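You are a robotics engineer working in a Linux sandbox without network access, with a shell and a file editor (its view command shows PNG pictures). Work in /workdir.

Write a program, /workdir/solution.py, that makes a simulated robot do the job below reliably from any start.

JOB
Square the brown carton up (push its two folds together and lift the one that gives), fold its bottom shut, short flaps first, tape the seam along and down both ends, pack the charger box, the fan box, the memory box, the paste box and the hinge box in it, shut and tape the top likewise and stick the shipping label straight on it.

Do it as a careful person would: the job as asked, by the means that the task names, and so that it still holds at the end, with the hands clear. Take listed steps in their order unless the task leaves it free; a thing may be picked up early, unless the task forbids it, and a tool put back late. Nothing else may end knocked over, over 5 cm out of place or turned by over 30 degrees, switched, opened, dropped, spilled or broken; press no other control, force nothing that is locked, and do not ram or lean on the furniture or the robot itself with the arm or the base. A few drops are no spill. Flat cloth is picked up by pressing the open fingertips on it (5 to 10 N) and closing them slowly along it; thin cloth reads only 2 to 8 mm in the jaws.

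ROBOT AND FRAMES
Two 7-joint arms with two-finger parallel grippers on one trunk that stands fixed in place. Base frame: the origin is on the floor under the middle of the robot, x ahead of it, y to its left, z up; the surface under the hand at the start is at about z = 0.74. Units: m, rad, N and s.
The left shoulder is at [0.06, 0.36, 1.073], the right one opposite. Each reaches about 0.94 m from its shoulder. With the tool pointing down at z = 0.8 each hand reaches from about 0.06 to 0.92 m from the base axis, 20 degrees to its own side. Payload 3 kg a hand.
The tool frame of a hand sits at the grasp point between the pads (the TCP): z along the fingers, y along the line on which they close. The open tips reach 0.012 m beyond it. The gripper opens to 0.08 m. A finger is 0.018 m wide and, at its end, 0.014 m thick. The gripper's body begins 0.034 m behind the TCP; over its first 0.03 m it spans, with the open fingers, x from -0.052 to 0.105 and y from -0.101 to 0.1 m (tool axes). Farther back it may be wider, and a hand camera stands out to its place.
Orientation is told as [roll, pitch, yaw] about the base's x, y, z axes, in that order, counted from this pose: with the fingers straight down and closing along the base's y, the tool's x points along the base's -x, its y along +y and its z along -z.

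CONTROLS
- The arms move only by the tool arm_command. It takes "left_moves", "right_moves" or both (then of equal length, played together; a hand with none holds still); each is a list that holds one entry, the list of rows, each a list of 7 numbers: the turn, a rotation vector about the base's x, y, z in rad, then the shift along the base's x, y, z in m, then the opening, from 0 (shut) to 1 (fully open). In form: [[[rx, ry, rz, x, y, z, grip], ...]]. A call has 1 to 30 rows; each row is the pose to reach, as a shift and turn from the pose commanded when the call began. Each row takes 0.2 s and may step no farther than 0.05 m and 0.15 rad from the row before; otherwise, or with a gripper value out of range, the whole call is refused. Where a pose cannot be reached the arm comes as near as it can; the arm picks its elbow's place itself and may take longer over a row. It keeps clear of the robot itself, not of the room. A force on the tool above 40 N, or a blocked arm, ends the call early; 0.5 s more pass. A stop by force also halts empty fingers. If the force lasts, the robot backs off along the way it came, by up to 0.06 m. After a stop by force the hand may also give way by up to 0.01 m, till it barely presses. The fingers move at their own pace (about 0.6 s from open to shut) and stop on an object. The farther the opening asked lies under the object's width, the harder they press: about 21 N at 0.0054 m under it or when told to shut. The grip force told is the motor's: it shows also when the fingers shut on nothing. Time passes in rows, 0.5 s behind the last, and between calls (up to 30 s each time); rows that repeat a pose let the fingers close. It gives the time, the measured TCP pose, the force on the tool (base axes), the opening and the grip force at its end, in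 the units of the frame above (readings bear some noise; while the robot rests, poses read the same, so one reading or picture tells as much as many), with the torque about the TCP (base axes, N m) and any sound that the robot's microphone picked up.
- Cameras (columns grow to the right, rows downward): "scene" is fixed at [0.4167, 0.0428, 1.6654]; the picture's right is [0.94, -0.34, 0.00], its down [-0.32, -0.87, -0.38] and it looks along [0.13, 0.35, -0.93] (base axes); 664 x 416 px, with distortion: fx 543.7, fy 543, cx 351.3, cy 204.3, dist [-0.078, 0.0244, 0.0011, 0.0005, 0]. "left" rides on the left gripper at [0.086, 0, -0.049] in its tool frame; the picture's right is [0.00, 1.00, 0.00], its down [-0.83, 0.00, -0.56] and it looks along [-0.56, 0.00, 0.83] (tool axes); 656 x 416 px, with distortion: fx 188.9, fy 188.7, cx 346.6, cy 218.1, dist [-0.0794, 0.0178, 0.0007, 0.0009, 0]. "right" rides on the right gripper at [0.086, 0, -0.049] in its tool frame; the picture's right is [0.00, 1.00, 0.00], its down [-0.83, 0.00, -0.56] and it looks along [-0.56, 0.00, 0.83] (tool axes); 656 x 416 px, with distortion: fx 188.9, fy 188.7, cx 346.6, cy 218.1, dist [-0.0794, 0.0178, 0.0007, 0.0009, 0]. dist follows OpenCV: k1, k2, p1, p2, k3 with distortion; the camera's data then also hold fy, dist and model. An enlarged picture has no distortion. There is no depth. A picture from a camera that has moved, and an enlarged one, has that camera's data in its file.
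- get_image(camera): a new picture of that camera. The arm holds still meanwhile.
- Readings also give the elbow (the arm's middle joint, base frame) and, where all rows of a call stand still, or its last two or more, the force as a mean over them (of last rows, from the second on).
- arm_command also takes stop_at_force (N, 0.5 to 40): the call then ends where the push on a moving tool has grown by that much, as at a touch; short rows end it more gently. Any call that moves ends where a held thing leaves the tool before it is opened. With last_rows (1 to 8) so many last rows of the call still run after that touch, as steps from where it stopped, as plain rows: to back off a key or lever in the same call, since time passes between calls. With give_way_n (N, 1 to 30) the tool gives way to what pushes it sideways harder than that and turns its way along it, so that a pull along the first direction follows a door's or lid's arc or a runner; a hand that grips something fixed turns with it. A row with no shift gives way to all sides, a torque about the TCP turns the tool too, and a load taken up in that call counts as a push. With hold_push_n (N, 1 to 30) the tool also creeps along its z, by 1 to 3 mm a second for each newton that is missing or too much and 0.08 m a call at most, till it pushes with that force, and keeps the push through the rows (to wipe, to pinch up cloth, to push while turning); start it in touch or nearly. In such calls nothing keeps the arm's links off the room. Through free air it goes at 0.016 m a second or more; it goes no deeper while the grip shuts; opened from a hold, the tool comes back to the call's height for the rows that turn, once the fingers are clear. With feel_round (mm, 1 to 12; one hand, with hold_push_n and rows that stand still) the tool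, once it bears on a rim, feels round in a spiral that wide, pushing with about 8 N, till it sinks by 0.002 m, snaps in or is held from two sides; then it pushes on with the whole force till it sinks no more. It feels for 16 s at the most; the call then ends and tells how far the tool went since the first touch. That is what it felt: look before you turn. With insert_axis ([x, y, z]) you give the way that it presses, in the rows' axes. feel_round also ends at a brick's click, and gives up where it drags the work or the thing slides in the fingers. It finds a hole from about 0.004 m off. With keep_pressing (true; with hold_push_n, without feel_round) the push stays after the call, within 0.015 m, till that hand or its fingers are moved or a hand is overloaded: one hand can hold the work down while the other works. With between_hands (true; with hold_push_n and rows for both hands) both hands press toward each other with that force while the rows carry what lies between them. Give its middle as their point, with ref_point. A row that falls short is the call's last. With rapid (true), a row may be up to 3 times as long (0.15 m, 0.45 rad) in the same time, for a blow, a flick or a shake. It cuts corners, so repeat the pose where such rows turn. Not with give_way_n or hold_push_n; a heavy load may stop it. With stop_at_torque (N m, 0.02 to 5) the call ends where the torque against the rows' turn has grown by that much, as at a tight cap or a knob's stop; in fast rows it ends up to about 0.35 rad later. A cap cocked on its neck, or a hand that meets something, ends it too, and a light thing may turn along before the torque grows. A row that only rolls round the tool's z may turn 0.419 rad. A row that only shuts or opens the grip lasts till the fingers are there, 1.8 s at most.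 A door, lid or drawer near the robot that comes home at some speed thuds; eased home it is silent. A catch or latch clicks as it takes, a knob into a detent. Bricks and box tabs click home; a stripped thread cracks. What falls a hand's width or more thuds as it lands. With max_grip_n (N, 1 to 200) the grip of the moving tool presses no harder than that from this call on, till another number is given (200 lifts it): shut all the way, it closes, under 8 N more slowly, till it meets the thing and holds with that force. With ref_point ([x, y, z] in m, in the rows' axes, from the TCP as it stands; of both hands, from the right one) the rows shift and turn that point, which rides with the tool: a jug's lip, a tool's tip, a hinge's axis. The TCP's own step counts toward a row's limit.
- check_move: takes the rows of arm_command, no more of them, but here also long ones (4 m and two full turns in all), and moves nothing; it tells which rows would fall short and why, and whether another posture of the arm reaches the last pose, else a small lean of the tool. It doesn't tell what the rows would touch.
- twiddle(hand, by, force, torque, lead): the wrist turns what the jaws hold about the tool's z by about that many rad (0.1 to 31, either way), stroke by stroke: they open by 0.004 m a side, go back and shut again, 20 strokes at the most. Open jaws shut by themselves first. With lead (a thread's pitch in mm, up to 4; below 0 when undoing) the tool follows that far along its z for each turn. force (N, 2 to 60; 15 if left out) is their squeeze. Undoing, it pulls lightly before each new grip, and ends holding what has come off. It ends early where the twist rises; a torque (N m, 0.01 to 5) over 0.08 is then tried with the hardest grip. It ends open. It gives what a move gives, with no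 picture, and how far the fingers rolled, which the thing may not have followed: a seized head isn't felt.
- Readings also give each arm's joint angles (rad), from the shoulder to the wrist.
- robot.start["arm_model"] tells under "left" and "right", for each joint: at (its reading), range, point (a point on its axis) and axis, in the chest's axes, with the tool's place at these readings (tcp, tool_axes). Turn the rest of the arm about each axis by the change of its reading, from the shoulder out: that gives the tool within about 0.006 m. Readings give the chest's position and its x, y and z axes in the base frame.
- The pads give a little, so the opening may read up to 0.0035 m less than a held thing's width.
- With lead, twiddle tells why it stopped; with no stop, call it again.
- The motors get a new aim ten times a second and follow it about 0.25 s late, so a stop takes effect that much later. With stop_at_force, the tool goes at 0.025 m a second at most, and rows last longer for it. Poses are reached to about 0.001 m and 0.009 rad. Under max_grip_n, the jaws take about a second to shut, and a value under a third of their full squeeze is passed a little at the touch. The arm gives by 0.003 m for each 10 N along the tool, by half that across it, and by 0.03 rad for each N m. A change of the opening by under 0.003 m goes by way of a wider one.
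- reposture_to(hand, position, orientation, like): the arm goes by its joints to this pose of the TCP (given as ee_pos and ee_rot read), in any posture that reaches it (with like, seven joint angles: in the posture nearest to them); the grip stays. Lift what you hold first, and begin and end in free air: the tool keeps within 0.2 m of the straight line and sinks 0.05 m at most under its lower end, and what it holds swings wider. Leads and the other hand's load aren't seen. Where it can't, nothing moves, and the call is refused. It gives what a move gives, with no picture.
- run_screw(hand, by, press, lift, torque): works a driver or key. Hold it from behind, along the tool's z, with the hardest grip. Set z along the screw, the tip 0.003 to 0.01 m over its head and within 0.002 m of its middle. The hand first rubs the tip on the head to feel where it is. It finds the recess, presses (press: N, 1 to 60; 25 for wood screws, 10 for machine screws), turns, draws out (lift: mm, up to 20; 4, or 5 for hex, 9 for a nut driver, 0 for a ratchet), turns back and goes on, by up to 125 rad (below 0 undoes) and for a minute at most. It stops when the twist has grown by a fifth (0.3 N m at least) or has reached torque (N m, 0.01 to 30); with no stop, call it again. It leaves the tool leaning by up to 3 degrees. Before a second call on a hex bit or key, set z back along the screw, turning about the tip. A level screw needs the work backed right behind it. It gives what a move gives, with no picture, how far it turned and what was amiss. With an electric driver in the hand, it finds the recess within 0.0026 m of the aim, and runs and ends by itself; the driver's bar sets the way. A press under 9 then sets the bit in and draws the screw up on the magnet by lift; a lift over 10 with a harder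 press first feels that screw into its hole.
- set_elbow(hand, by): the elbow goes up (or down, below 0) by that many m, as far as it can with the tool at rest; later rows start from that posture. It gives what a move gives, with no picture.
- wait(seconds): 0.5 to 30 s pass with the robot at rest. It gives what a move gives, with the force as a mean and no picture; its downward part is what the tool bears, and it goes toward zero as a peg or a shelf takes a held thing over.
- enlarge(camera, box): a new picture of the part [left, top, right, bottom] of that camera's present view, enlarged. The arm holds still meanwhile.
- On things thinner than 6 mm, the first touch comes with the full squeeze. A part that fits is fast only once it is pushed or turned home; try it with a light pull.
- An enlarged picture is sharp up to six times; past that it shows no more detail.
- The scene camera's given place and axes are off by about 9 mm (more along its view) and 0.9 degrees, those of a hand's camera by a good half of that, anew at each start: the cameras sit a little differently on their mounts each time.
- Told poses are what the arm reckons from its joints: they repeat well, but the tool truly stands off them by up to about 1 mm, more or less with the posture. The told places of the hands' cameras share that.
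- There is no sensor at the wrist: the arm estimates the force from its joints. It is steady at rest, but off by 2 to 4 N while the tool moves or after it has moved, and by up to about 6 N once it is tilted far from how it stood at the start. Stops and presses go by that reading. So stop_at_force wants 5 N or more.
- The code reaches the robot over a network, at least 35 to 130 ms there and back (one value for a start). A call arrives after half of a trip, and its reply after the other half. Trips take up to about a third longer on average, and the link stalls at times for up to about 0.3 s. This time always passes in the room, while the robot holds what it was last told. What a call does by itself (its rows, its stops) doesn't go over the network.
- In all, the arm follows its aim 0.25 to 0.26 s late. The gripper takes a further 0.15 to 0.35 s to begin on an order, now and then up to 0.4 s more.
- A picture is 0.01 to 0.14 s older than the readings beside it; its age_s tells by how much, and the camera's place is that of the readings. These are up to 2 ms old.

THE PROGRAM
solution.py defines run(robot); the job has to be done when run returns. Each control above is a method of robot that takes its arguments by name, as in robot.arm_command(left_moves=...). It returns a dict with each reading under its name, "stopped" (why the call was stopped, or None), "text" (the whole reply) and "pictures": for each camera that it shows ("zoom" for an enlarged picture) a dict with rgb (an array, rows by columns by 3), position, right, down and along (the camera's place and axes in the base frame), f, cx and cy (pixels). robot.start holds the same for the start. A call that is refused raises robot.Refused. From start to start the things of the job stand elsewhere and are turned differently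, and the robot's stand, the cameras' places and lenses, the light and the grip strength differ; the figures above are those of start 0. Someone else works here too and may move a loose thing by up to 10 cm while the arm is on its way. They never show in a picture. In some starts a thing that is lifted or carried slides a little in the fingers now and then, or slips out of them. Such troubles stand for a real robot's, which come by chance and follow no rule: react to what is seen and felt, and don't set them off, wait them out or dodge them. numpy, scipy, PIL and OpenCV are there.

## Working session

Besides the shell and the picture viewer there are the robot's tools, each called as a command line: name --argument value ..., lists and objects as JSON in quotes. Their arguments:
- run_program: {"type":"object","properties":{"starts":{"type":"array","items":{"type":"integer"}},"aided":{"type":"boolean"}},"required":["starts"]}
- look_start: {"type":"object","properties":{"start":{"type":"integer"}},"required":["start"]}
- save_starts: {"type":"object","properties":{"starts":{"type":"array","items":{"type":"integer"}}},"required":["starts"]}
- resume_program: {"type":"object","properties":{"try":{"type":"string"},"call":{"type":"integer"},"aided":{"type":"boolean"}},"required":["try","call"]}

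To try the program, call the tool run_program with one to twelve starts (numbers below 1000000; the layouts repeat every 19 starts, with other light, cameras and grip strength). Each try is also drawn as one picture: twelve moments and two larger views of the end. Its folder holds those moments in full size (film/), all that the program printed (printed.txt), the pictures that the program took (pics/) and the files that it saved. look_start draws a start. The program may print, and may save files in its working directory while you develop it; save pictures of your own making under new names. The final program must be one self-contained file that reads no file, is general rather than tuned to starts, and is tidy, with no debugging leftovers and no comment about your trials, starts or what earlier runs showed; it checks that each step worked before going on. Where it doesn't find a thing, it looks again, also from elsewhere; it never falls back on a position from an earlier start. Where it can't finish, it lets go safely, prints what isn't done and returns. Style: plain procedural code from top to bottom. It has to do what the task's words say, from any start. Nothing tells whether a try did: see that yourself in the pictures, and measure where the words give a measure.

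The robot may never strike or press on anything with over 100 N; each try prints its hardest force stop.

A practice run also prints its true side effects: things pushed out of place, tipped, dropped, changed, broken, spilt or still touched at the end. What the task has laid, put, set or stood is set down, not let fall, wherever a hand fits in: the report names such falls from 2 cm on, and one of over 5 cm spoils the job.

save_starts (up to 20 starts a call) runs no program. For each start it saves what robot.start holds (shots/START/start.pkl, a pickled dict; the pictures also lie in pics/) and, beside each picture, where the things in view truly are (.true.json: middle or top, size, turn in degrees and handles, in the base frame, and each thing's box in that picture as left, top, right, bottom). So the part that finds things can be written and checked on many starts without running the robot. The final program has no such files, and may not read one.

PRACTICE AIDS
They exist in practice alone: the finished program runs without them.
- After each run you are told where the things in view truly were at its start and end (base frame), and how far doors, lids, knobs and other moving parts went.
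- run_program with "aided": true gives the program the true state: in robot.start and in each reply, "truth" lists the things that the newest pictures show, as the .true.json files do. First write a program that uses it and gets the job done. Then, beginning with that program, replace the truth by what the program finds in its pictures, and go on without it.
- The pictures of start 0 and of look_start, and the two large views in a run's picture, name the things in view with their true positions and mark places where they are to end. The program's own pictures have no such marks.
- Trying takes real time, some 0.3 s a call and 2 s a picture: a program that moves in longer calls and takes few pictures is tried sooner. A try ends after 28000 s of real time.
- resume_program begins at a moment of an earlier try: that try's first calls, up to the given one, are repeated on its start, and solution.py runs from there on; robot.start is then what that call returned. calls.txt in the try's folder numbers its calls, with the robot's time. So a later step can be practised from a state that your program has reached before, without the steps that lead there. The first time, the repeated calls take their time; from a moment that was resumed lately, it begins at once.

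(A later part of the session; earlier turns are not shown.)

```bash
cd /workdir && cat dev/sol/50_carton.py
```

```text
# ---------------------------------------------------------------- setting the carton up

def fold_pose(side, camera, point, lean, rise=0, dip=0):
    """A hand whose fingertips' edge pushes on a fold at a point, its camera outward (1) or inward (-1).

    Rise turns the hand from upright to level, and dip lifts its wrist from there.
    """
    tool = turn(Y, rise) @ turn(X, -side * lean) @ axes(-Z, camera * side * Y)
    tool = turn(np.cross(Z, tool[:, 2]), dip) @ tool
    return point - tool @ (-0.009 * camera, 0, TIP), tool, 0.05


def squaring_steps(place, cameras, fine=True):
    """The steps that push the folds together, lift one, open the carton, stand it up and leave it."""
    def lying(gap, height, opened=2, speed=0.2):
        left = vec(FOLD_GRIP, sum(INNER) / 2 + gap, CARD + height)
        right = left + vec(0, -INNER[0] - INNER[1] * cos(opened) - 2 * gap, INNER[1] * sin(opened))
        return placed(place, {"left": fold_pose(1, cameras[1], left, 8), "right": fold_pose(-1, cameras[-1], right, 10),
                              "speed": speed})[0]

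    def held(x, y, yaw, height, opened, tilt, lean, rise, dip):
        span = np.hypot(INNER[0] + INNER[1] * cos(opened), INNER[1] * sin(opened))
        half = span / 2 - np.interp(opened, (24, 90, 130), (0.004, 0.002, 0))
        frame = turn(Y, rise) @ turn(X, -tilt)
        return placed((x, y, yaw), both(lambda side: fold_pose(
            side, cameras[side], height * Z + frame @ (FOLD_GRIP, side * half, 0), lean, rise, dip)))[0]

    x, y, _ = standing_spot(place)
    keys = np.array([(*moved(place, 0.0065 * Y), 0.034, 24, 9.7, 9, 0, 0), (place[0], y - 0.02, 0, 0.14, 30, 9, 18, 0, 0),
                     (x, y - 0.03, 0, 0.21, 75, -5, 62, 0, 0), (x, y - 0.02, 0, 0.2, 80, -5, 64, 90, 0),
                     (x, y, 0, 0.126, 138, -12, 66, 90, 15), (x, y, 0, 0.123, 120, -12, 66, 90, 15),
                     (x, y, 0, 0.123, 68, -12, 66, 90, 20), (x, y, 0, 0.2, 55, -12, 66, 85, 20),
                     (x, y, 0, 0.36, 55, -12, 40, 30, 0)])
    sweeps = [[held(*key) for key in np.linspace(first, last, count if fine else 4)[1:]]
              for first, last, count in zip(keys, keys[1:], (13, 21, 26, 21, 11, 21, 3, 5))]
    squeeze = [lying(0.008, 0.17), lying(0.008, 0.08), lying(0.008, 0.005, speed=0.1), lying(0.008, 0, speed=0.004),
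               lying(-0.004, 0, speed=0.015), *[lying(-0.004, 0, opened) for opened in (3, 4, 5, 6, 8, 10, 12, 15, 18, 21, 24)]]
    return squeeze, sum(sweeps[:4], []), sum(sweeps[4:], [])


def standing_spot(flat):
    return spot(np.clip(flat[0] - spot(0.01, 0)[0], 0.07, 0.11), -0.06)


def plan_squaring():
    """Where the flat carton and the hands have most room, and which way each hand's camera is to face."""
    places = [spot(*place) for place in itertools.product((0.05, 0.08, 0.11), np.arange(-0.1, 0.03, 0.02), (0, -12))]
    costs = np.array([8 * lack(room_around(place, FLAT), 0.02) + 10 * distance(place, spot(0.08, -0.04))
                      + 0.04 * abs(place[2]) for place in places])
    blocks, strain = obstacles("flat"), {}
    for camera in (1, -1):
        trials = [squaring_steps(place, {1: camera, -1: camera}, fine=False) for place in places]
        for hand, side in SIDE.items():
            paths = [[step[hand] for step in squeeze[:3] + swing + leave] for squeeze, swing, leave in trials]
            strain[side, camera] = postures(hand, paths, blocks)[0].min(1) + [
                8 * lack(hand_room(path, blocks)[0].min(), 0.018) for path in paths]
    best = np.argmin(costs + sum(np.minimum(strain[side, 1], strain[side, -1]) for side in (1, -1)))
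    return places[best], {side: min((1, -1), key=lambda camera: strain[side, camera][best]) for side in (1, -1)}


def draw_flat(goal):
    """Draws the flat carton over the table with two fingertips; tells whether it came to the goal."""
    def pressing(place, height, speed):
        step = {"left": fingertip(vec(0.04, 0.085, height), Z, turn(X, -15) @ turn(Y, 15) @ DOWN, 0),
                "right": fingertip(vec(-0.03, -0.135, height + 0.002), Z, turn(X, 10) @ DOWN, 0)}
        return placed(place, dict(step, speed=speed))[0]

    for _ in range(TRIES):
        place = PLACES["flat"]
        prepare(pressing(place, 0.16, 0.2), pressing(place, 0.01, 0.2), pressing(goal, 0.01, 0.2), pressing(goal, 0.15, 0.2))
        if not locate("flat", [take_view(hand) for hand in SIDE]):
            find("flat")
        if distance(place, PLACES["flat"]) < 0.015:
            break
    place = PLACES["flat"]
    between = place + (goal - place) * (0.8, 0.5, 0.4)
    follow(pressing(place, 0.02, 0.12), pressing(place, 0.0055, 0.015), pressing(between, 0.0055, 0.06),
           pressing(goal, 0.0055, 0.06), pressing(goal, 0.15, 0.2))
    PLACES["flat"] = goal
    find("flat")
    return distance(goal, PLACES["flat"]) < 0.015 and abs(PLACES["flat"][2] - goal[2]) < 5


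def stand_up(cameras):
    """Pushes the folds together, lifts the one that gives, and stands the opened carton bottom up."""
    squeeze, swing, leave = squaring_steps(PLACES["flat"], cameras)
    prepare(*squeeze, *swing, *leave, but=["flat"])
    follow(*squeeze)
    if not 3 < push("right", Y) < 25:
        follow(*squeeze[::-1])
        return False
    follow(*swing)
    call("wait", seconds=10)
    follow(*leave)
    PLACES["bottom"] = vec(*standing_spot(PLACES.pop("flat"))[:2], 40, 0, 0, 0, 0, 0)
    return True


def square_up():
    goal, cameras = plan_squaring()
    for _ in range(TRIES + 1):
        if draw_flat(goal) and stand_up(cameras):
            return
    raise Trouble("the carton does not open")


# ---------------------------------------------------------------- moving the standing carton

def best_place(places, *stages):
    """The place where the carton has room and the arms can best make the stages' steps; the first is preferred."""
    costs = np.array([8 * lack(room_around(place, INNER), 0.03) + 15 * distance(place, places[0])
                      + 0.03 * abs(place[2] - places[0][2]) for place in places])
    for steps in stages:
        costs += effort([placed(place, *steps) for place in places], *HINGE) / 2
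    return places[costs.argmin()]


def work_spot(end):
    spread = 38 * (end == "top")
    places = [spot(*place) for place in itertools.product((0.14, 0.115, 0.17, 0.2), (-0.075, -0.11, -0.035), (0, 15))]
    short = short_flap_steps(end, spread)[0]
    return best_place(places, short[:2] + short[5::4], long_flap_steps(end, spread)[0][1::8], sum(tape_steps(end), []),
                      pinch_steps(end, -30) if end == "top" else [clasp_step(0.11, 0, 20, 0.02)])


def pinch_steps(end, angle):
    """Steps that take two flaps between the fingers: the bottom's long ones, or the top's short ones at that angle."""
    def long(side, lift):
        return vec(side * 0.07, side * HALF["long"], HINGE[end]["long"] + 0.058 + lift), turn(Y, side * 12) @ DOWN, 0.5

    def short(side, angle, opening, lift=0):
        point = vec(side * (HALF["short"] - 0.062 * sin(angle)), 0, HINGE[end]["short"] + 0.062 * cos(angle) + lift)
        return point, axes(-vec(side * sin(22), 0, cos(22)), side * Y), opening

    if end == "bottom":
        return [both(long, 0.09), both(long, 0)]
    return [both(short, min(angle, -12), 0.7, 0.11), both(short, min(angle, -12), 0.7), both(short, -22, 0.3)]


def move_carton(end, goal):
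    """Carries the carton by two flaps to the goal, unless it stands there; gives the last views of it."""
    def gripping(place, lift, opening):
        return placed(place, {hand: shifted(steps[-1][hand], lift * Z, opening) for hand in SIDE})[0]

    for _ in range(TRIES + 1):
        views = find(end)
        place = PLACES[end]
        if distance(place, goal) < 0.016 and abs(place[2] - goal[2]) < 6:
            return views
        steps = pinch_steps(end, place[4:6].mean())
        shares = (1 - cos(np.linspace(0, 180, 10 + int(abs(goal[2] - place[2]) / 5)))) / 2
        take = placed(place, *steps) + [gripping(place, 0, 0)] * 3
        carry = [gripping(place[:3] + share * (goal - place[:3]), 0.005, 0) for share in shares] + [gripping(goal, 0, 0)] * 2
        leave = [gripping(goal, 0, 0.5)] * 3 + placed(goal, *pinch_steps(end, (place[4:6].mean() - 22) / 2)[-2::-1])
        prepare(*take, *carry, *leave, but=[end])
        follow(*take)
        if all(0.001 < ROBOT[hand + "_opening"] < 0.008 for hand in SIDE):
            follow(*carry, *leave)
            PLACES[end] = vec(*goal, *place[3:])
        else:
            follow(*take[::-1])
    raise Trouble("the carton does not come to its place")


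def clasp_step(height, angle, lean, gap, speed=0.2):
    """Both hands with their open fingertips that far from the long walls of the carton, which is turned by angle."""
    return both(lambda side: fingertip(vec(0, side * (HALF["long"] + CARD / 2 + gap), height), side * Y,
                                       turn(Y, angle) @ axes(-vec(0, side * cos(lean), sin(lean)), -Z), 1), speed=speed)


def turn_over(goal):
    """Takes the carton between both hands by its long walls and sets it down on its bottom."""
    def clasping(place, *arguments):
        return placed(place, clasp_step(*arguments))[0]

    place, height, squeeze = PLACES["bottom"][:3], HINGE["bottom"]["long"] - 0.058, -0.004
    middle = vec(place[0], spot(0, -0.115)[1], 0)
    quarters = (0.25, 0.5, 0.75, 1)
    take = [clasping(place, height + 0.14, 0, 40, 0.06), clasping(place, height + 0.02, 0, 20, 0.02),
            clasping(place, height, 0, 20, 0.01), clasping(place, height, 0, 20, squeeze, 0.015)]
    swing = [clasping(place, height + 0.04, 0, 16, squeeze),
             *[clasping(place + k * (middle - place), 0.15 + 0.05 * k, 0, 16 - 16 * k * k, squeeze) for k in quarters],
             *[clasping(middle, 0.2, 180 * k, 0, squeeze) for k in quarters],
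             *[clasping(middle + k * (goal - middle), 0.2 - 0.13 * k, 180, -28 * k, squeeze) for k in quarters],
             clasping(goal, 0.06, 180, -28, squeeze, 0.015), clasping(goal, 0.06, 180, -28, 0.008, 0.02),
             clasping(goal, 0.1, 180, -34, 0.025), clasping(goal, 0.26, 180, -60, 0.05)]
    prepare(*take, *swing, but=["bottom"])
    follow(*take)
    if push("left", -Y) + push("right", Y) < 6:
        follow(*take[::-1])
    else:
        follow(*swing)
        PLACES["top"] = vec(*goal, -PLACES.pop("bottom")[3], 0, 0, 0, 0)


# ---------------------------------------------------------------- flaps

def flap_pose(side, end, kind, angle, face, radius, lean, opening, lift=0, out=0):
    """A hand whose fingertip lies on a flap's outer face (1) or inner face (-1), at a radius from its hinge."""
    outward = side * (X if kind == "short" else Y)
    tool = axes(-sin(lean) * outward - cos(lean) * Z, side * Y)
    normal = face * (cos(angle) * outward + sin(angle) * Z)
    point = ((HALF[kind] + out - radius * sin(angle)) * outward + (HINGE[end][kind] + lift + radius * cos(angle)) * Z
             + CARD / 2 * normal)
    return fingertip(point, normal, tool, opening, np.sign(-outward @ tool[:, 1]) if kind == "short" else 0)


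def short_flap_steps(end, spread):
    def pose(side, angle, lift=0, out=0):
        return flap_pose(side, end, "short", angle, 1, np.interp(angle, (60, 130), (0.047, 0.035)),
                         np.interp(angle, (-20, 30, 90, 150), (8, 20, 20, 14)), np.clip(0.7 + angle / 60, 0, 1), lift, out)

    out = 0.01 + FLAP * sin(spread)
    fold = [both(pose, angle) for angle in np.linspace(-20, 151, 16)]
    return ([both(pose, -20, 0.09, out), both(pose, -20, -0.01, out), *fold],
            [both(pose, 125), both(pose, 90), both(pose, 30, 0.09)])


def long_flap_steps(end, spread):
    def pose(side, angle, lift=0, out=0):
        return flap_pose(side, end, "long", angle, 1, np.interp(angle, (45, 75), (0.06, 0.038)),
                         np.interp(angle, (-20, 0, 60), (15, 25, 45)), 0.4, lift, out)

    out = 0.005 + FLAP * sin(spread)
    fold = [both(pose, angle) for angle in (*range(-20, 91, 5), 94, 98)]
    return ([both(pose, -20, 0.09, out), both(pose, -20, -0.02, out), *fold],
            [both(pose, 90), both(pose, 70), both(pose, 45), both(pose, 20, 0.08)])


def spread_steps(kind, angle):
    def pose(side, angle, lift=0):
        lean = np.interp(angle, (-80, -25), (0 if kind == "short" else 12, 24))
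        return flap_pose(side, "top", kind, angle, -1, 0.059, lean, 0.5, lift)

    bend = [both(pose, now) for now in np.linspace(angle + 12, SPREAD[kind], 9)]
    return [both(pose, angle + 12, 0.09), *bend], [both(pose, -60), both(pose, -40, 0.01), both(pose, -40, 0.1)]


def flaps_up(views, end, kind, angle):
    """Whether a flap of that kind shows at about that angle."""
    place = PLACES[end].copy()
    place[FLAPS[kind]] = angle
    parts = shape(end, place)
    walls = np.vstack(parts[:4])
    behind = [walls, *parts[FLAPS["long"]]] if kind == "short" else [walls]
    return max(shows(views, end, [flap], behind) for flap in parts[FLAPS[kind]]) > 0.7


def fold_shut(end):
    """Folds the flaps in and holds them till their creases keep the short ones level and the long ones leaning in."""
    move_carton(end, work_spot(end))
    for attempt in range(TRIES + 1):
        require(attempt < TRIES, "the short flaps do not stay down")
        fold, leave = short_flap_steps(end, max(-PLACES[end][FLAPS["short"]].min(), 0))
        push_flaps(end, fold, 22, leave)
        PLACES[end][FLAPS["short"]] = 90
        if not flaps_up(find(end), end, "short", 0):
            break
    fold, leave = long_flap_steps(end, max(-PLACES[end][FLAPS["long"]].min(), 0))
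    require(push_flaps(end, fold, 10, leave) < 0.004, "the long flaps do not shut")
    PLACES[end][FLAPS["long"]] = AJAR


def push_flaps(end, bend, seconds, leave):
    """Bends two flaps, holds them and leaves; tells how far above the first step of leaving the hands were held."""
    bend, leave = placed(PLACES[end], *bend), placed(PLACES[end], *leave)
    prepare(*bend, *leave)
    follow(*bend)
    call("wait", seconds=seconds)
    gap = max(pose_now(hand)[0][2] - leave[0][hand][0][2] for hand in SIDE)
    follow(*leave)
    return gap


def spread_flaps(kind):
    bend, leave = spread_steps(kind, PLACES["top"][FLAPS[kind]].max())
    push_flaps("top", bend, 1, leave)
    PLACES["top"][FLAPS[kind]] = SPREAD[kind] / 2


def open_for_packing():
    """Stands the carton on its taped bottom, crosswise, with its flaps spread out of the hands' way."""
    places = list(itertools.product((0.085, 0.1, 0.12), (-0.03, -0.055, -0.08, -0.01)))
    pinch = pinch_steps("top", -22)
    goal = best_place([spot(*place) for place in places], [clasp_step(0.06, 180, -28, 0.01)],
                      spread_steps("long", 0)[0][::3], pinch)
    for _ in range(TRIES):
        if "bottom" in PLACES:
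            find("bottom")
            turn_over(goal)
    require("top" in PLACES, "the carton cannot be held")
    find("top")
    spread_flaps("long")
    move_carton("top", best_place([spot(*place, 90) for place in places], pinch + spread_steps("short", 0)[0][::3]))
    spread_flaps("short")
```

```bash
cd /workdir && cat dev/sol/60_pack.py dev/sol/70_label.py; cat dev/build.py dev/devtail.py dev/lg.sh
```

```text
# ---------------------------------------------------------------- packing

# Per box: its place along the carton, the height of what it lies on, and the hand's roll.
# Two go to the ends first; the others make a pile in the middle, which leaves the short flaps room.
PACKING = {"memory": (0.045, 0.007, 24), "paste": (-0.036, 0.006, -24), "charger": (0.002, 0.0055, 0),
           "fan": (0.001, 0.0335, 0), "hinge": (0, 0.0555, 0)}


def box_path(place, yaw, tilt, roll):
    """Poses from high above a box down to the grip, with the hand turned by yaw from the box's length."""
    askew = abs(wrap(yaw, 180 if place[3] > place[4] else 90))
    opening = (place[4] / cos(askew) + 0.018 * sin(askew) + 0.014) / 0.08
    tool = turn(Z, place[2] + yaw) @ turn(X, roll) @ turn(Y, tilt) @ DOWN
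    grip = at(place, (0, 0, place[5] + 0.002))
    return [(grip + height * Z, tool, opening) for height in (0.22, 0.12, 0.06, 0.02, 0)]


def packing_turn(name, grip):
    """The tilt and roll of the hand in the carton; on top of the pile it may stay nearer to how it gripped."""
    _, floor, roll = PACKING[name]
    if floor < 0.02:
        return 20, roll
    return np.clip(grip[1], 5, 22), np.clip(grip[2], -8, 8)


def plan_pick(name):
    """The hand and the turn of it that reach a box with the most room."""
    place, blocks = PLACES[name], obstacles(name)
    period = 180 if place[3] > place[4] else 90
    grips = [grip for grip in itertools.product(range(0, 360, 15), (-16, -4, 8, 20, 32, 44), (0, -10, 10, -20, 20))
             if abs(wrap(grip[0], period)) <= 45 and box_path(place, *grip)[0][2] <= 1
             and abs(grip[1] - packing_turn(name, grip)[0]) < 26 and abs(grip[2] - PACKING[name][2]) < 26]
    costs = []
    for yaw, tilt, roll in grips:
        body, fingers = hand_room(box_path(place, yaw, tilt, roll), blocks)
        costs.append(8 * lack(body.min(), 0.015) + 4 * lack(fingers.min(), 0.005)
                     + 0.02 * abs(wrap(yaw, period)) + 0.03 * abs(tilt - 8) + 0.1 * abs(roll))
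    best = (25, "", ())
    for few in np.array_split(np.argsort(costs), len(grips) // 24 + 1):
        if costs[few[0]] + 4 < best[0]:
            for hand in SIDE:
                reach = postures(hand, [box_path(place, *grips[i])[::2] for i in few], blocks)[0].min(1)
                best = min(best, *[(costs[i] + cost, hand, grips[i]) for i, cost in zip(few, reach)])
    require(best[1], f"no hand reaches the {name} box")
    return best[1:]


def holds(hand, name):
    return abs(ROBOT[hand + "_opening"] - PLACES[name][4]) < 0.006


def pick(name):
    """Lifts a box; gives the hand and the box's corners in the tool's frame, or None if it has to be tried anew."""
    hand, grip = plan_pick(name)
    place = PLACES[name]
    path = [{hand: pose} for pose in box_path(place, *grip)]
    park(*[other for other in SIDE if other != hand])
    prepare(*path, but=[name])
    follow(path[2])
    seen = locate(name, [take_view(hand)])
    period = 180 if place[3] > place[4] else 90
    turned = wrap(PLACES[name][2] - place[2], period)
    if seen and distance(place, PLACES[name]) < 0.008 and abs(turned) < 8:
        place = vec(*PLACES[name][:2], place[2] + turned, *place[3:])
        path = [{hand: pose} for pose in box_path(place, *grip)]
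        follow(path[3])
        if not follow(dict(path[4], speed=0.025), stop_at_force=10):
            set_grip(0, hand)
            if holds(hand, name):
                follow({hand: shifted(path[3][hand], 0, 0), "speed": 0.06}, {hand: shifted(path[0][hand], 0, 0)})
                position, tool, _ = path[4][hand]
                return hand, grip, (shape(name, place + (0, 0, wrap(grip[0], period), 0, 0, 0))[0] - position) @ tool
            set_grip(path[4][hand][2], hand)
    follow(path[0])
    return None


def put_in(name, hand, grip, corners):
    along, floor, _ = PACKING[name]
    tilt, roll = packing_turn(name, grip)
    tool = turn(X, roll) @ turn(Y, tilt) @ DOWN
    down = vec(-0.00025 * tilt, along, floor + 0.001 - (corners @ tool.T)[:, 2].min())
    frame = PLACES["top"][:3] - (0, 0, 90)
    path = placed(frame, *[{hand: (down + height * Z, tool, 0), "speed": speed}
                           for height, speed in ((0.25 - down[2], 0.2), (0.07, 0.2), (0.015, 0.05), (0, 0.015))])
    prepare(*path, but=[name])
    follow(*path[:3])
    require(holds(hand, name), f"the {name} box slipped out of the fingers")
    follow(path[3], stop_at_force=8)
    opening = (PLACES[name][4] + 0.016) / 0.08
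    set_grip(opening, hand)
    follow({hand: shifted(path[0][hand], 0, opening)})


def pack(name):
    station = PLACES["top"][:3]
    for _ in range(TRIES + 2):
        if not locate(name, move_carton("top", station)):
            find(name)
        held = pick(name)
        if held:
            put_in(name, *held)
            del PLACES[name]
            return
    raise Trouble(f"the {name} box cannot be gripped")


# ---------------------------------------------------------------- the label

def label_pose(point, pitch, swing, side, opening):
    """Jaws that lie in a plane pitched down along x, turned in it by swing, with their foremost corner at a point."""
    plane = turn(Y, pitch)
    reach = 0.009 * abs(sin(swing)) + TIP * cos(swing)
    return point - reach * plane[:, 0], plane @ turn(Z, swing) @ axes(X, side * Y), opening


def peel_path(pitch, swing, side):
    """Poses that take the label's overhanging end between the jaws, bend it up and lift it off the feeder."""
    bend = vec(-LABEL[0] / 6, 0, FEEDER[2])
    pinch = bend + 0.001 * Z - LABEL_GRIP * turn(Y, pitch)[:, 0]
    points = [(bend + (-0.044, 0, 0.13), 0.4), (bend + (-0.044, 0, 0.06), 0.4), (bend + (-0.044, 0, 0.004), 0.4),
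              (bend - 0.019 * X, 0.4), (pinch, 0.4), (pinch, 0), (pinch + 0.18 * Z, 0)]
    return [placed(PLACES["label"], {"left": label_pose(point, pitch, swing, side, opening)})[0]["left"]
            for point, opening in points]


def lay_path(swing, side):
    """Poses that set the label's free end on the carton, roll it down and slide the jaws off it."""
    end = LABEL_SPOT + (LABEL[0] / 2, 0, 0.0005)
    keys = ((0.1, 53, 40, 0, 0), (0.02, 53, 40, 0, 0), (0, 53, 40, 0, 0), (0, 40, 42, 0, 0), (0, 30, 50, 0, 0),
            (0, 20, 58, 0, 0), (0, 10, 65, 0, 0), (0, 3, 70, 0, 0), (0, 3, 70, 0.12, 0), (0, 3, 70, 0.12, 0),
            (0, 3, 70, 0.12, 0.03), (0.08, 3, 70, 0.12, 0.04))
    return [placed(PLACES["top"], {"left": label_pose(
        end + height * Z - LABEL[0] * 2 / 3 * turn(Y, slope)[:, 0] - (LABEL_GRIP + back) * turn(Y, pitch)[:, 0],
        pitch, swing, side, opening)})[0]["left"] for height, slope, pitch, opening, back in keys]


def plan_label():
    """The hand and the turn of it that suit both taking and laying the label best."""
    blocks = obstacles("label")
    turns = list(itertools.product(range(-60, 61, 20), (-1, 1)))
    plans = []
    for hand in SIDE:
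        lay = postures(hand, [lay_path(*choice)[:8:2] for choice in turns], blocks)[0].min(1)
        for pitch in (30, 40, 50):
            paths = [peel_path(pitch, *choice) for choice in turns]
            peel = postures(hand, [path[::2] for path in paths], blocks)[0].min(1)
            for (swing, side), path, cost in zip(turns, paths, lay + peel):
                cost += 8 * lack(hand_room(path, blocks)[0].min(), 0.015) + 0.01 * abs(swing) + 0.1 * abs(pitch - 40)
                cost += 8 * lack(hand_room(lay_path(swing, side), blocks)[0].min(), 0.01)
                plans.append((cost, hand, pitch, swing, side))
    require(min(plans)[0] < 25, "no hand reaches the label")
    return min(plans)[1:]


def take_label():
    """Peels the label off the feeder; gives the hand and how it is turned."""
    for _ in range(TRIES):
        hand, pitch, swing, side = plan_label()
        place = PLACES["label"]
        path = [{hand: pose, "speed": 0.08} for pose in peel_path(pitch, swing, side)]
        park(*[other for other in SIDE if other != hand])
        prepare(*path, but=["label"])
        follow(*path[:5])
        set_grip(0, hand)
        follow(dict(path[-1], speed=0.04))
        if shows([take_view(other) for other in SIDE if other != hand], "label", shape("label", place)) < 0.6:
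            return hand, swing, side
        set_grip(0.4, hand)
        find("label")
    raise Trouble("the label does not come off the feeder")


def stick_label():
    views = find("top")
    if not locate("label", views + look(*LOOKS[1])):
        find("label")
    PLACES["feeder"] = PLACES["label"]
    hand, swing, side = take_label()
    path = [{hand: pose, "speed": 0.03} for pose in lay_path(swing, side)]
    prepare(*path, but=["label"])
    follow(*path)

    carton = PLACES["top"]
    PLACES["label"] = vec(*moved(carton, LABEL_SPOT)[:3], LABEL_SPOT[2])
    presses = placed(carton, *[{hand: fingertip(LABEL_SPOT + (x, 0, height), Z, DOWN, 0.3), "speed": speed}
                               for x in (0.038, 0, -0.038) for height, speed in ((0.01, 0.1), (-0.003, 0.01), (0.012, 0.05))])
    above = {hand: shifted(presses[0][hand], 0.1 * Z)}
    prepare(above, *presses, but=["label"])
    follow(*presses, above)
    find("label")
    require(abs(wrap(PLACES["label"][2] - carton[2], 180)) < 5, "the label is not straight")
"""build.py final | build.py [last=N] [snap=1] [resume=RUNDIR:JOB] [extra=file]"""
import sys,glob,pickle,base64,py_compile
src=''.join(open(f).read() for f in sorted(glob.glob('/workdir/dev/sol/*.py')))
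if 'final' not in sys.argv:
    o=dict(a.split('=') for a in sys.argv[1:]); opt={'first':0,'last':int(o.get('last',99)),'snap':int(o.get('snap',1)),'png':int(o.get('png',0))}; state=''
    opt.update(peek=o.get('peek','').split(','),rows=int(o.get('rows',30)),size=float(o.get('size',.55)))
    if 'resume' in o:
        d,j=o['resume'].split(':'); d=glob.glob('/workdir/runs/'+d)[0]; D=pickle.load(open(d+'/dev.pkl','rb')); s=dict(D['states'][int(j)],start=D['start']); opt['first']=int(j)
        state=base64.b64encode(pickle.dumps(s)).decode(); print('resume',d,'call',s['n'],'t',s['ROBOT']['time_s'],open(d+'/calls.txt').read().splitlines()[s['n']-2:s['n']+1])
    src+='\n_OPT = %r\n_STATE = %r\n'%(opt,state)+(open(o['extra']).read() if 'extra' in o else '')+open('/workdir/dev/devtail.py').read()
open('/workdir/solution.py','w').write(src); py_compile.compile('/workdir/solution.py',doraise=True); print(len(src.splitlines()),'lines')


# ================================================================ DEV TAIL
import sys as _sys, pickle as _pk, time as _time, copy as _copy, base64 as _b64, traceback as _tb
_LOG = open('log.txt', 'w'); _D = {'n': 0, 'job': -1, 'states': {}, 'views': [], 'truth': {}, 'finds': []}
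_LOW = ('call', 'follow', 'travel', 'set_grip', '<listcomp>', '<lambda>', '<dictcomp>', 'run', '_w', '_m', '_where', '<genexpr>', '_job')
def _log(*a): print(*a, file=_LOG, flush=True)
def _f(v, k=1, d=0): return '(' + ','.join('%.*f' % (d, x * k) for x in v) + ')'
def _pl(p): return '(%.4f,%.4f' % tuple(p[:2]) + ''.join(',%.1f' % x for x in p[2:] if abs(x) > .1 or x == 0 or x == p[2]) + ')'
def _where():
    f = _sys._getframe(); st = []
    while f:
        if f.f_globals is globals() and f.f_code.co_name not in _LOW: st.append('%s:%d' % (f.f_code.co_name, f.f_lineno - f.f_code.co_firstlineno))
        f = f.f_back
    return st
class _Stop(BaseException): pass
class _Proxy:
    def __init__(s, robot): s._r = robot; s.Refused = robot.Refused; s.start = robot.start
    def __getattr__(s, name):
        def _m(**kw):
            st = _where(); w = '<'.join(st[:3 if st and st[0].startswith(('prepare', 'take_view')) else 1])
            try: r = getattr(s._r, name)(**kw)
            except s.Refused as e:
                _log('  REFUSED', name, kw.get('hand', ''), w, str(e)[:300]); raise
            _D['n'] += 1
            for t in r.get('truth') or []: _D['truth'][t['name']] = dict(t, n=_D['n'])
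            if name in ('get_image', 'enlarge'):
                p = next(iter(r['pictures'].values()))
                _D['views'].append({'n': _D['n'], 'camera': kw['camera'], 'where': w, 'truth': r.get('truth'), 'places': _copy.deepcopy(PLACES), 'cameras': _copy.deepcopy(CAMERAS),
                    'png': cv2.imencode('.png', np.asarray(p['rgb'], np.uint8))[1].tobytes() if _OPT.get('png') else None,
                    'pic': {k: v for k, v in p.items() if k != 'rgb'}, 'robot': {k: v for k, v in ROBOT.items() if k not in ('link', 'pictures', 'truth', 'text')}})
                p['n'] = _D['n']
                return r
            o = '#%d t%.0f %s %s' % (_D['n'], r['time_s'], {'arm_command': 'mv', 'reposture_to': 'rp'}.get(name, name), w)
            for h in SIDE:
                if h + '_moves' in kw or name == 'wait':
                    e = np.array(r[h + '_ee_pos']) - AIM[h][0] - (kw[h + '_moves'][0][-1][3:6] if name != 'wait' else 0)
                    o += ' |%s e%s F%s o%.1f' % (h[0], _f(e, 1000), _f(r[h + '_force']), r[h + '_opening'] * 1000)
            if 'hand' in kw: o += ' %s q%s' % (kw['hand'][0], _f(r[kw['hand'] + '_joint angles'], 1, 1)) + ' dq%.2f' % np.abs(np.array(r[kw['hand'] + '_joint angles']) - kw.get('like', 0)).max()
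            if r['stopped']: o += ' STOPPED ' + str(r['stopped'])[:200]
            for k in r:
                if not any(x in k for x in ('_ee_', '_force', 'torque', 'opening', 'joint', 'elbow', 'chest', 'truth', 'pictures', 'text', 'time_s', 'stopped', 'stops so', 'mean force', 'hardest press')): o += ' [%s: %s]' % (k, str(r[k])[:200])
            if _peeking(st) and 'right_moves' in kw: o += ' T' + _f(r['right_ft_torque'], 1, 1) + ' g%.0f' % r['right_grasp_force']
            _log(o)
            if _peeking(st) and not st[0].startswith('prepare'):
                ROBOT.update(r); _peek()
            return r
        return _m
def _peeking(st): return any(x.split(':')[0] in _OPT.get('peek', ()) for x in st[:1])
def _peek(size=None):
    c = _D['scene']; p = PLACES.get('bottom', PLACES.get('top', PLACES.get('flat'))); d = vec(p[0], p[1], .9) - c['position']; z = d @ c['along']; size = size or _OPT.get('size', .55)
    u, v, w = c['cx'] + c['f'] * (d @ c['right']) / z, c['cy'] + c['f'] * (d @ c['down']) / z, c['f'] * size / z / 2
    try: ROBOT['link'].enlarge(camera='scene', box=[int(max(0, u - w)), int(max(0, v - .7 * w)), int(min(663, u + w)), int(min(415, v + .7 * w))])
    except ROBOT['link'].Refused: ROBOT['link'].get_image(camera='scene')
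    T = {k: t for k, t in _D['truth'].items() if t['n'] == _D['n']}; o = '       peek'
    for k in ('brown carton inside', 'brown carton', 'brown carton back wall'):
        if k in T: t = T[k]; o += ' %s%s %s' % (k[13:], _f(t.get('top', t.get('centre')), 1000), t.get('yaw', '')); break
    if 'red tape gun' in T and AIM['right'][2] == 0:
        t = T['red tape gun']; p, R = pose_now('right'); o += ' gun in tool %s h%s' % (_f((t['centre'] - p) @ R, 1000), _f((t['handles'][0] - p) @ R, 1000))
    _log(o, _flaps())
_follow = follow
def follow(*a, **k):
    global ROWS
    ROWS = _OPT.get('rows', 30) if _peeking(_where()) else 30
    return _follow(*a, **k)
def _true(name):
    T = _D['truth']; k = {'gun': 'red tape gun', 'label': 'shipping label', 'leaflet': 'carton leaflet'}.get(name, name + ' box')
    if name in ('flat', 'bottom', 'top'):
        t = T.get('brown carton inside')
        if not t: return None
        a = t['yaw'] + 90
        if name == 'flat': return vec(t['top'][0] + .04 * cos(a) + .075 * sin(a), t['top'][1] + .04 * sin(a) - .075 * cos(a), a), t['n']
        return vec(*t['top'][:2], t['yaw']), t['n']
    if k not in T: return None
    t = T[k]; p = vec(*t['centre'][:2], t['yaw'] + 90 * (name in ('label', 'leaflet')))
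    return (moved(p, -.0965 * X) if name == 'leaflet' else p), t['n']
def _cmp(name):
    t = _true(name); p = PLACES[name]
    return '%s %s' % (name, _pl(p)) + ('' if t is None else ' ERR%s %.1f%s' % (_f(p[:2] - t[0][:2], 1000), wrap(p[2] - t[0][2], 90 if name == 'fan' else 180), '' if _D['n'] - t[1] < 8 else ' (old)'))
def _flaps():
    T = _D['truth']
    return ' '.join('%s=%.0f' % (''.join(w[0] for w in k.split()[2:]), t['now']) for k, t in sorted(T.items()) if 'now' in t and 'carton' in k and _D['n'] - t['n'] < 3)
def _hook(name, after):
    f = globals()[name]
    def _w(*a, **k):
        t = _time.process_time(); r = f(*a, **k); _log('   ', name, after(r, *a), '(cpu %.1f)' % (_time.process_time() - t)); return r
    globals()[name] = _w
def _fitted(r, views, guesses, *a):
    _D['finds'].append({'views': [v.get('n') for v in views], 'guesses': guesses, 'result': r})
    return ' '.join('%s q%.0f' % (n, 100 * v[1]) for n, v in r.items())
def _brief(r): return str([_pl(x) if isinstance(x, np.ndarray) and x.ndim == 1 and len(x) > 2 else x for x in (r if isinstance(r, tuple) else [r])])[:160]
_hook('fit', _fitted)
_hook('locate', lambda r, name, *a: '%s %s %s' % (r, _cmp(name), _flaps() if name in HINGE else ''))
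_hook('survey', lambda r: '\n      '.join([''] + [_cmp(n) for n in PLACES] + ['%s mount %s %s table %s' % (h, _f(c['mount'][:3], 1000), _f(c['mount'][3:], 1, 1), _f(c['table'], 1, 2)) for h, c in CAMERAS.items()]))
_hook('shows', lambda r, views, name, *a: '%s %.2f' % (name, r))
for _n in ('best_place', 'plan_squaring', 'plan_pick', 'plan_label'): _hook(_n, lambda r, *a: _brief(r))
def _save(): _pk.dump({k: _D[k] for k in ('states', 'views', 'finds', 'start')}, open('dev.pkl', 'wb'))
def _jobhook(name):
    f = globals()[name]
    def _job(*a):
        _D['job'] += 1; j = _D['job']
        if j < _OPT['first']: return
        if j == _OPT['first'] and _STATE:
            s = _pk.loads(_b64.b64decode(_STATE)); _D['n'] = s['n']
            for k in ('PLACES', 'CAMERAS', 'AIM', 'ROBOT'): globals()[k].update(s[k])
        _D['states'][j] = _copy.deepcopy({'n': _D['n'], 'PLACES': PLACES, 'CAMERAS': CAMERAS, 'AIM': AIM, 'ROBOT': {k: v for k, v in ROBOT.items() if k not in ('link', 'pictures', 'truth', 'text')}})
        if j > _OPT['last']: raise _Stop
        _log('JOB', j, name, a, 'at call', _D['n']); f(*a)
        if _OPT.get('snap'): ROBOT['link'].get_image(camera='scene'); _log('    END', j, _flaps())
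    globals()[name] = _job
for _n in ('survey', 'square_up', 'fold_shut', 'tape_shut', 'open_for_packing', 'pack', 'stick_label'): _jobhook(_n)
_run, _let_go = run, let_go
def let_go():
    _log('TROUBLE', '<'.join(f.name for f in _tb.extract_tb(_sys.exc_info()[2])[:1:-1]), str(_sys.exc_info()[1])[:150]); ROBOT['link'].get_image(camera='scene'); [ROBOT['link'].get_image(camera=h) for h in SIDE]; _let_go()
def run(robot):
    p = _Proxy(robot)
    if _STATE: p.start = _pk.loads(_b64.b64decode(_STATE))['start']
    _D['start'] = {k: v for k, v in p.start.items() if k not in ('pictures', 'truth', 'text')}
    _D['scene'] = _D['start']['scene'] = p.start.get('scene') or {k: np.array(v) for k, v in p.start['pictures']['scene'].items() if k != 'rgb'}
    try: _run(p); _log('RETURNED job', _D['job'])
    except _Stop: _log('STOPPED AS ASKED')
    except Exception: _log('CRASH', _tb.format_exc()[-1200:])
    finally: _save()
#!/bin/bash
# lg.sh RUNGLOB JOB [JOBEND] : log of a job without routine lines
for d in /workdir/runs/$1; do echo "== $(basename $d)"; awk -v a="JOB $2 " -v b="JOB $((${3:-$2}+1)) " 'index($0,a)==1{p=1} index($0,b)==1{p=0} p' $d/log.txt | grep -vE "^    fit |^JOB" | awk '/STOPPED|REFUSED|\[/ || !/prepare:[0-9]+<look|mv prepare/' | sed -e 's/(cpu [0-9.]*)//' -e 's/(the readings are.*measured one//' -e 's/-0\([,)]\)/0\1/g' -e 's/e(0,0,0) //g' -e 's/prepare:[0-9]*<//' | cut -c1-${W:-200} | head -${N:-200}; done
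```

```bash
cd /workdir && ls runs | tr '\n' ' '; echo; cat dev/exp_tape019.py; cat runs/019*/log.txt | cut -c1-220 | head -60
```

```text
002_start1 003_start1 004_start1 005_start1 006_start1 007_start1 008_start1 009_start1 010_start13 011_start13 012_start13 013_start13 014_start13 015_start13 016_start13 017_start13 018_start13 019_start13 020_start13 021_start13 022_start13 023_start13 024_start0 024_start1 024_start10 024_start11 024_start2 024_start3 024_start4 024_start5 024_start6 024_start7 024_start8 024_start9 025_start13 026_start13 027_start13 028_start13 029_start13 030_start13 031_start13 032_start0 032_start1 032_start17 032_start5 033_start12 033_start2 033_start3 033_start9 034_start12 034_start2 034_start3 034_start9 
def run(robot):
    init(robot, (.55, 0), 72)
    c = A(0.497, 0.062, ZT); top = 0.9088; far = A(c[0]+0.1135, c[1], top); near = A(c[0]-0.1135, c[1], top)
    def step(*K, v=0.04):
        r = move(right=[rolled(*k) for k in K], v=v); log('   roller', roller() - A(c[0], c[1], top), 'T', r['right_ft_torque']); return r
    for F in (4.5, 6, 7.5, 9):
        if 'heard' in step((far - 0.05*Z, 0, 88, F), (far - 0.043*Z, 0, 88, F)): break
    step((far - 0.006*Z, 0, 88, F))
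    step(*[(far - A(.003, 0, .003), a, 88 - a/12, F) for a in (30, 60)], (far - 0.006*X, 90, 80, 9), (far - 0.05*X, 90, 80, 11))
    peek('scene', c + 0.17*Z, 0.4, show='gun')
    CMD['left'] = hold_pose(c, top, -0.08, -0.0053, t=25)
    move(left=[rel('left', 0.03*Z), (c + A(-0.05, 0.2, 0.24), R0)]); peek('scene', c + 0.17*Z, 0.4)
    step(*[(far - 0.05*X + k*(near + 0.056*X - far), 90, 80 - 42*k, 10 - 2*k) for k in np.arange(1, 7)/6]); peek('scene', c + 0.17*Z, 0.4, show='gun')
    move(left=[(c + A(0.06, 0.2, 0.24), R0), hold_pose(c, top, 0.07, 0.02, t=-10, g=.75)]); move(left=hold_pose(c, top, 0.07, -0.005, t=-10, g=.75), v=0.03)
    step(*[(near - A(-.003, 0, .003), a, 36, F) for a in (120, 150)], (near - 0.006*Z, 180, 35, F), (near - 0.055*Z, 180, 35, F)); peek('scene', c + 0.17*Z, 0.4, show='gun')
    for e in (42, 48, 54, 60):
        r = step((near - 0.055*Z, 180, e, F)); peek('scene', near, 0.25, quiet=True)
        if r.get('heard', 'rip') != 'rip': break
    step((near - A(0.02, 0, 0.06), 180, e, 0)); peek('scene', near, 0.25, show='gun'); pic('left')
#73 t151 r p [0.6446 0.0595 1.0512] err [ 1.9 -0.5  0.2] 1.4 F [4.3, 0.3, -4.1] o 0.0218 q [ 0.57  0.51 -0.22  1.82  1.91  1.35  0.75] 
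     heard rip
   roller [ 0.1249 -0.001  -0.0428] T [-0.42, -0.64, 0.15]
#74 t152 r p [0.644  0.0597 1.0885] err [ 1.3 -0.3  0.5] 1.4 F [3.1, 1.3, -4.2] o 0.0218 q [ 0.57  0.45 -0.21  1.82  1.88  1.33  0.81] 
     heard rip
   roller [ 0.1245 -0.0004 -0.0055] T [-0.39, -0.39, 0.01]
#75 t155 r p [0.5614 0.0608 1.1057] err [-0.3  0.8  3.3] 0.3 F [1.7, 0.6, 2.9] o 0.0218 q [ 0.62  0.22 -0.18  2.09  1.9   1.27  0.62] 
     heard rip, rip
   roller [0.0633 0.0004 0.0104] T [-0.14, 0.12, 0.21]
  peek#77 bbf=90.3 btf=1.4 bw=92.6 fbf=90.3 ftf=0.3 lbf=90.2 lw=87.4 rbf=90.8 rtf=-0.0 rw=87.4
      C [0.499, 0.139, 0.861] yaw -179.0 tilt 90 [0.816, 0.907] 
      red tape gun [0.586, 0.064, 1.069] yaw 3.0 tilt 90 [0.906, 1.231] 
#78 t158 l p [0.4478 0.2622 0.9806] err [0.8 0.2 0.6] 0.2 F [0.8, -0.6, -0.2] o 0.0442 q [-0.85 -0.66  1.11  2.62  0.72  0.99 -0.3 ] 
  peek#79 bbf=90.3 bw=92.6 fbf=90.3 ftf=0.4 lbf=90.2 lw=87.4 rbf=90.8 rw=87.4
      C [0.499, 0.139, 0.861] yaw -179.0 tilt 90 [0.816, 0.907] 
      C inside [0.5, 0.062, 0.901] yaw -179.0 tilt None  
#80 t164 r p [0.3423 0.0613 1.0786] err [-0.1  1.3  2.1] 1.3 F [-0.2, 0.5, 5.1] o 0.0218 q [ 0.8  -0.22 -0.06  2.67  2.17  1.12 -0.18] 
     heard rip, rip, rip, rip
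#81 t168 r p [0.2613 0.0603 1.0547] err [-0.1  0.3  1.9] 1.4 F [2.0, -1.1, 4.4] o 0.0218 q [ 0.86 -0.32  0.05  2.84  2.37  1.1  -0.5 ] 
     heard rip
   roller [-0.1084  0.0001  0.0096] T [-0.3, -0.64, 0.37]
  peek#82 bbf=90.3 btf=1.2 bw=92.6 fbf=90.3 ftf=0.5 rbf=90.8 rtf=-0.0 rw=87.4
      C [0.498, 0.139, 0.862] yaw -179.0 tilt 90 [0.816, 0.909] 
      red tape gun [0.305, 0.064, 1.044] yaw 1.0 tilt 90 [0.903, 1.186] 
#83 t170 l p [0.5694 0.0615 0.9427] err [ 0.3 -0.5  0.3] 0.1 F [0.6, -1.0, -0.4] o 0.0602 q [-1.69 -0.66  2.05  1.87  0.7   1.22  0.06] 
#84 t172 l p [0.5701 0.0621 0.9214] err [1.  0.1 4. ] 0.2 F [-2.7, 0.3, 9.7] o 0.0603 q [-1.71 -0.7   2.08  1.88  0.73  1.19  0.04] 
#85 t175 r p [0.2436 0.0598 0.9889] err [-1.5 -0.2  0.1] 1.1 F [-3.6, 2.5, -3.2] o 0.0218 q [ 0.86 -0.12  0.06  2.87  2.45  1.26 -0.68] 
     heard rip
   roller [-0.1249 -0.0004 -0.0551] T [-0.32, 0.81, 0.17]
  peek#86 bbf=90.3 btf=1.2 bw=92.6 fbf=90.3 ftf=0.5 lw=87.4 rbf=90.8 rtf=-0.0 rw=87.4
      C [0.5, 0.139, 0.861] yaw -179.0 tilt 90 [0.816, 0.907] 
      red tape gun [0.287, 0.063, 0.979] yaw 0.0 tilt 90 [0.838, 1.12] 
#87 t176 r p [0.2619 0.0605 1.0039] err [-0.9  0.5  0.1] 1.4 F [-0.1, 0.0, -3.6] o 0.0218 q [ 0.84 -0.15  0.04  2.84  2.4   1.23 -0.51] 
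   roller [-0.1246  0.0006 -0.0552] T [-0.29, 0.82, 0.35]
#89 t177 r p [0.2776 0.0601 1.0147] err [-1.7  0.1  0. ] 1.3 F [-1.8, -0.4, -1.7] o 0.0218 q [ 0.82 -0.16  0.02  2.81  2.35  1.21 -0.36] 
     heard snap
   roller [-0.1251  0.0002 -0.055 ] T [-0.63, 0.94, 0.13]
#91 t179 r p [0.2535 0.0603 1.0078] err [-0.6  0.3  0.2] 0.4 F [0.5, 0.8, -2.8] o 0.0218 q [ 0.85 -0.18  0.05  2.85  2.42  1.21 -0.42] 
   roller [-0.1457  0.0001 -0.0598] T [-0.58, 0.4, 0.25]
  peek#92 bbf=90.3 btf=1.2 bw=92.6 fbf=90.3 ftf=0.5 rbf=90.8 rtf=-0.0 rw=87.4
      C [0.5, 0.139, 0.861] yaw -179.0 tilt 90 [0.816, 0.907] 
      red tape gun [0.294, 0.064, 0.989] yaw 1.0 tilt 90 [0.833, 1.145] 
  pic#93 bbf=90.3 btf=1.2 bw=92.6 fbf=90.3 lw=87.4 rbf=90.8 rtf=-0.0 rw=87.4
      C [0.5, 0.139, 0.861] yaw -179.0 tilt 90 [0.816, 0.907]
      C inside [0.501, 0.062, 0.901] yaw -179.0 tilt None 
```

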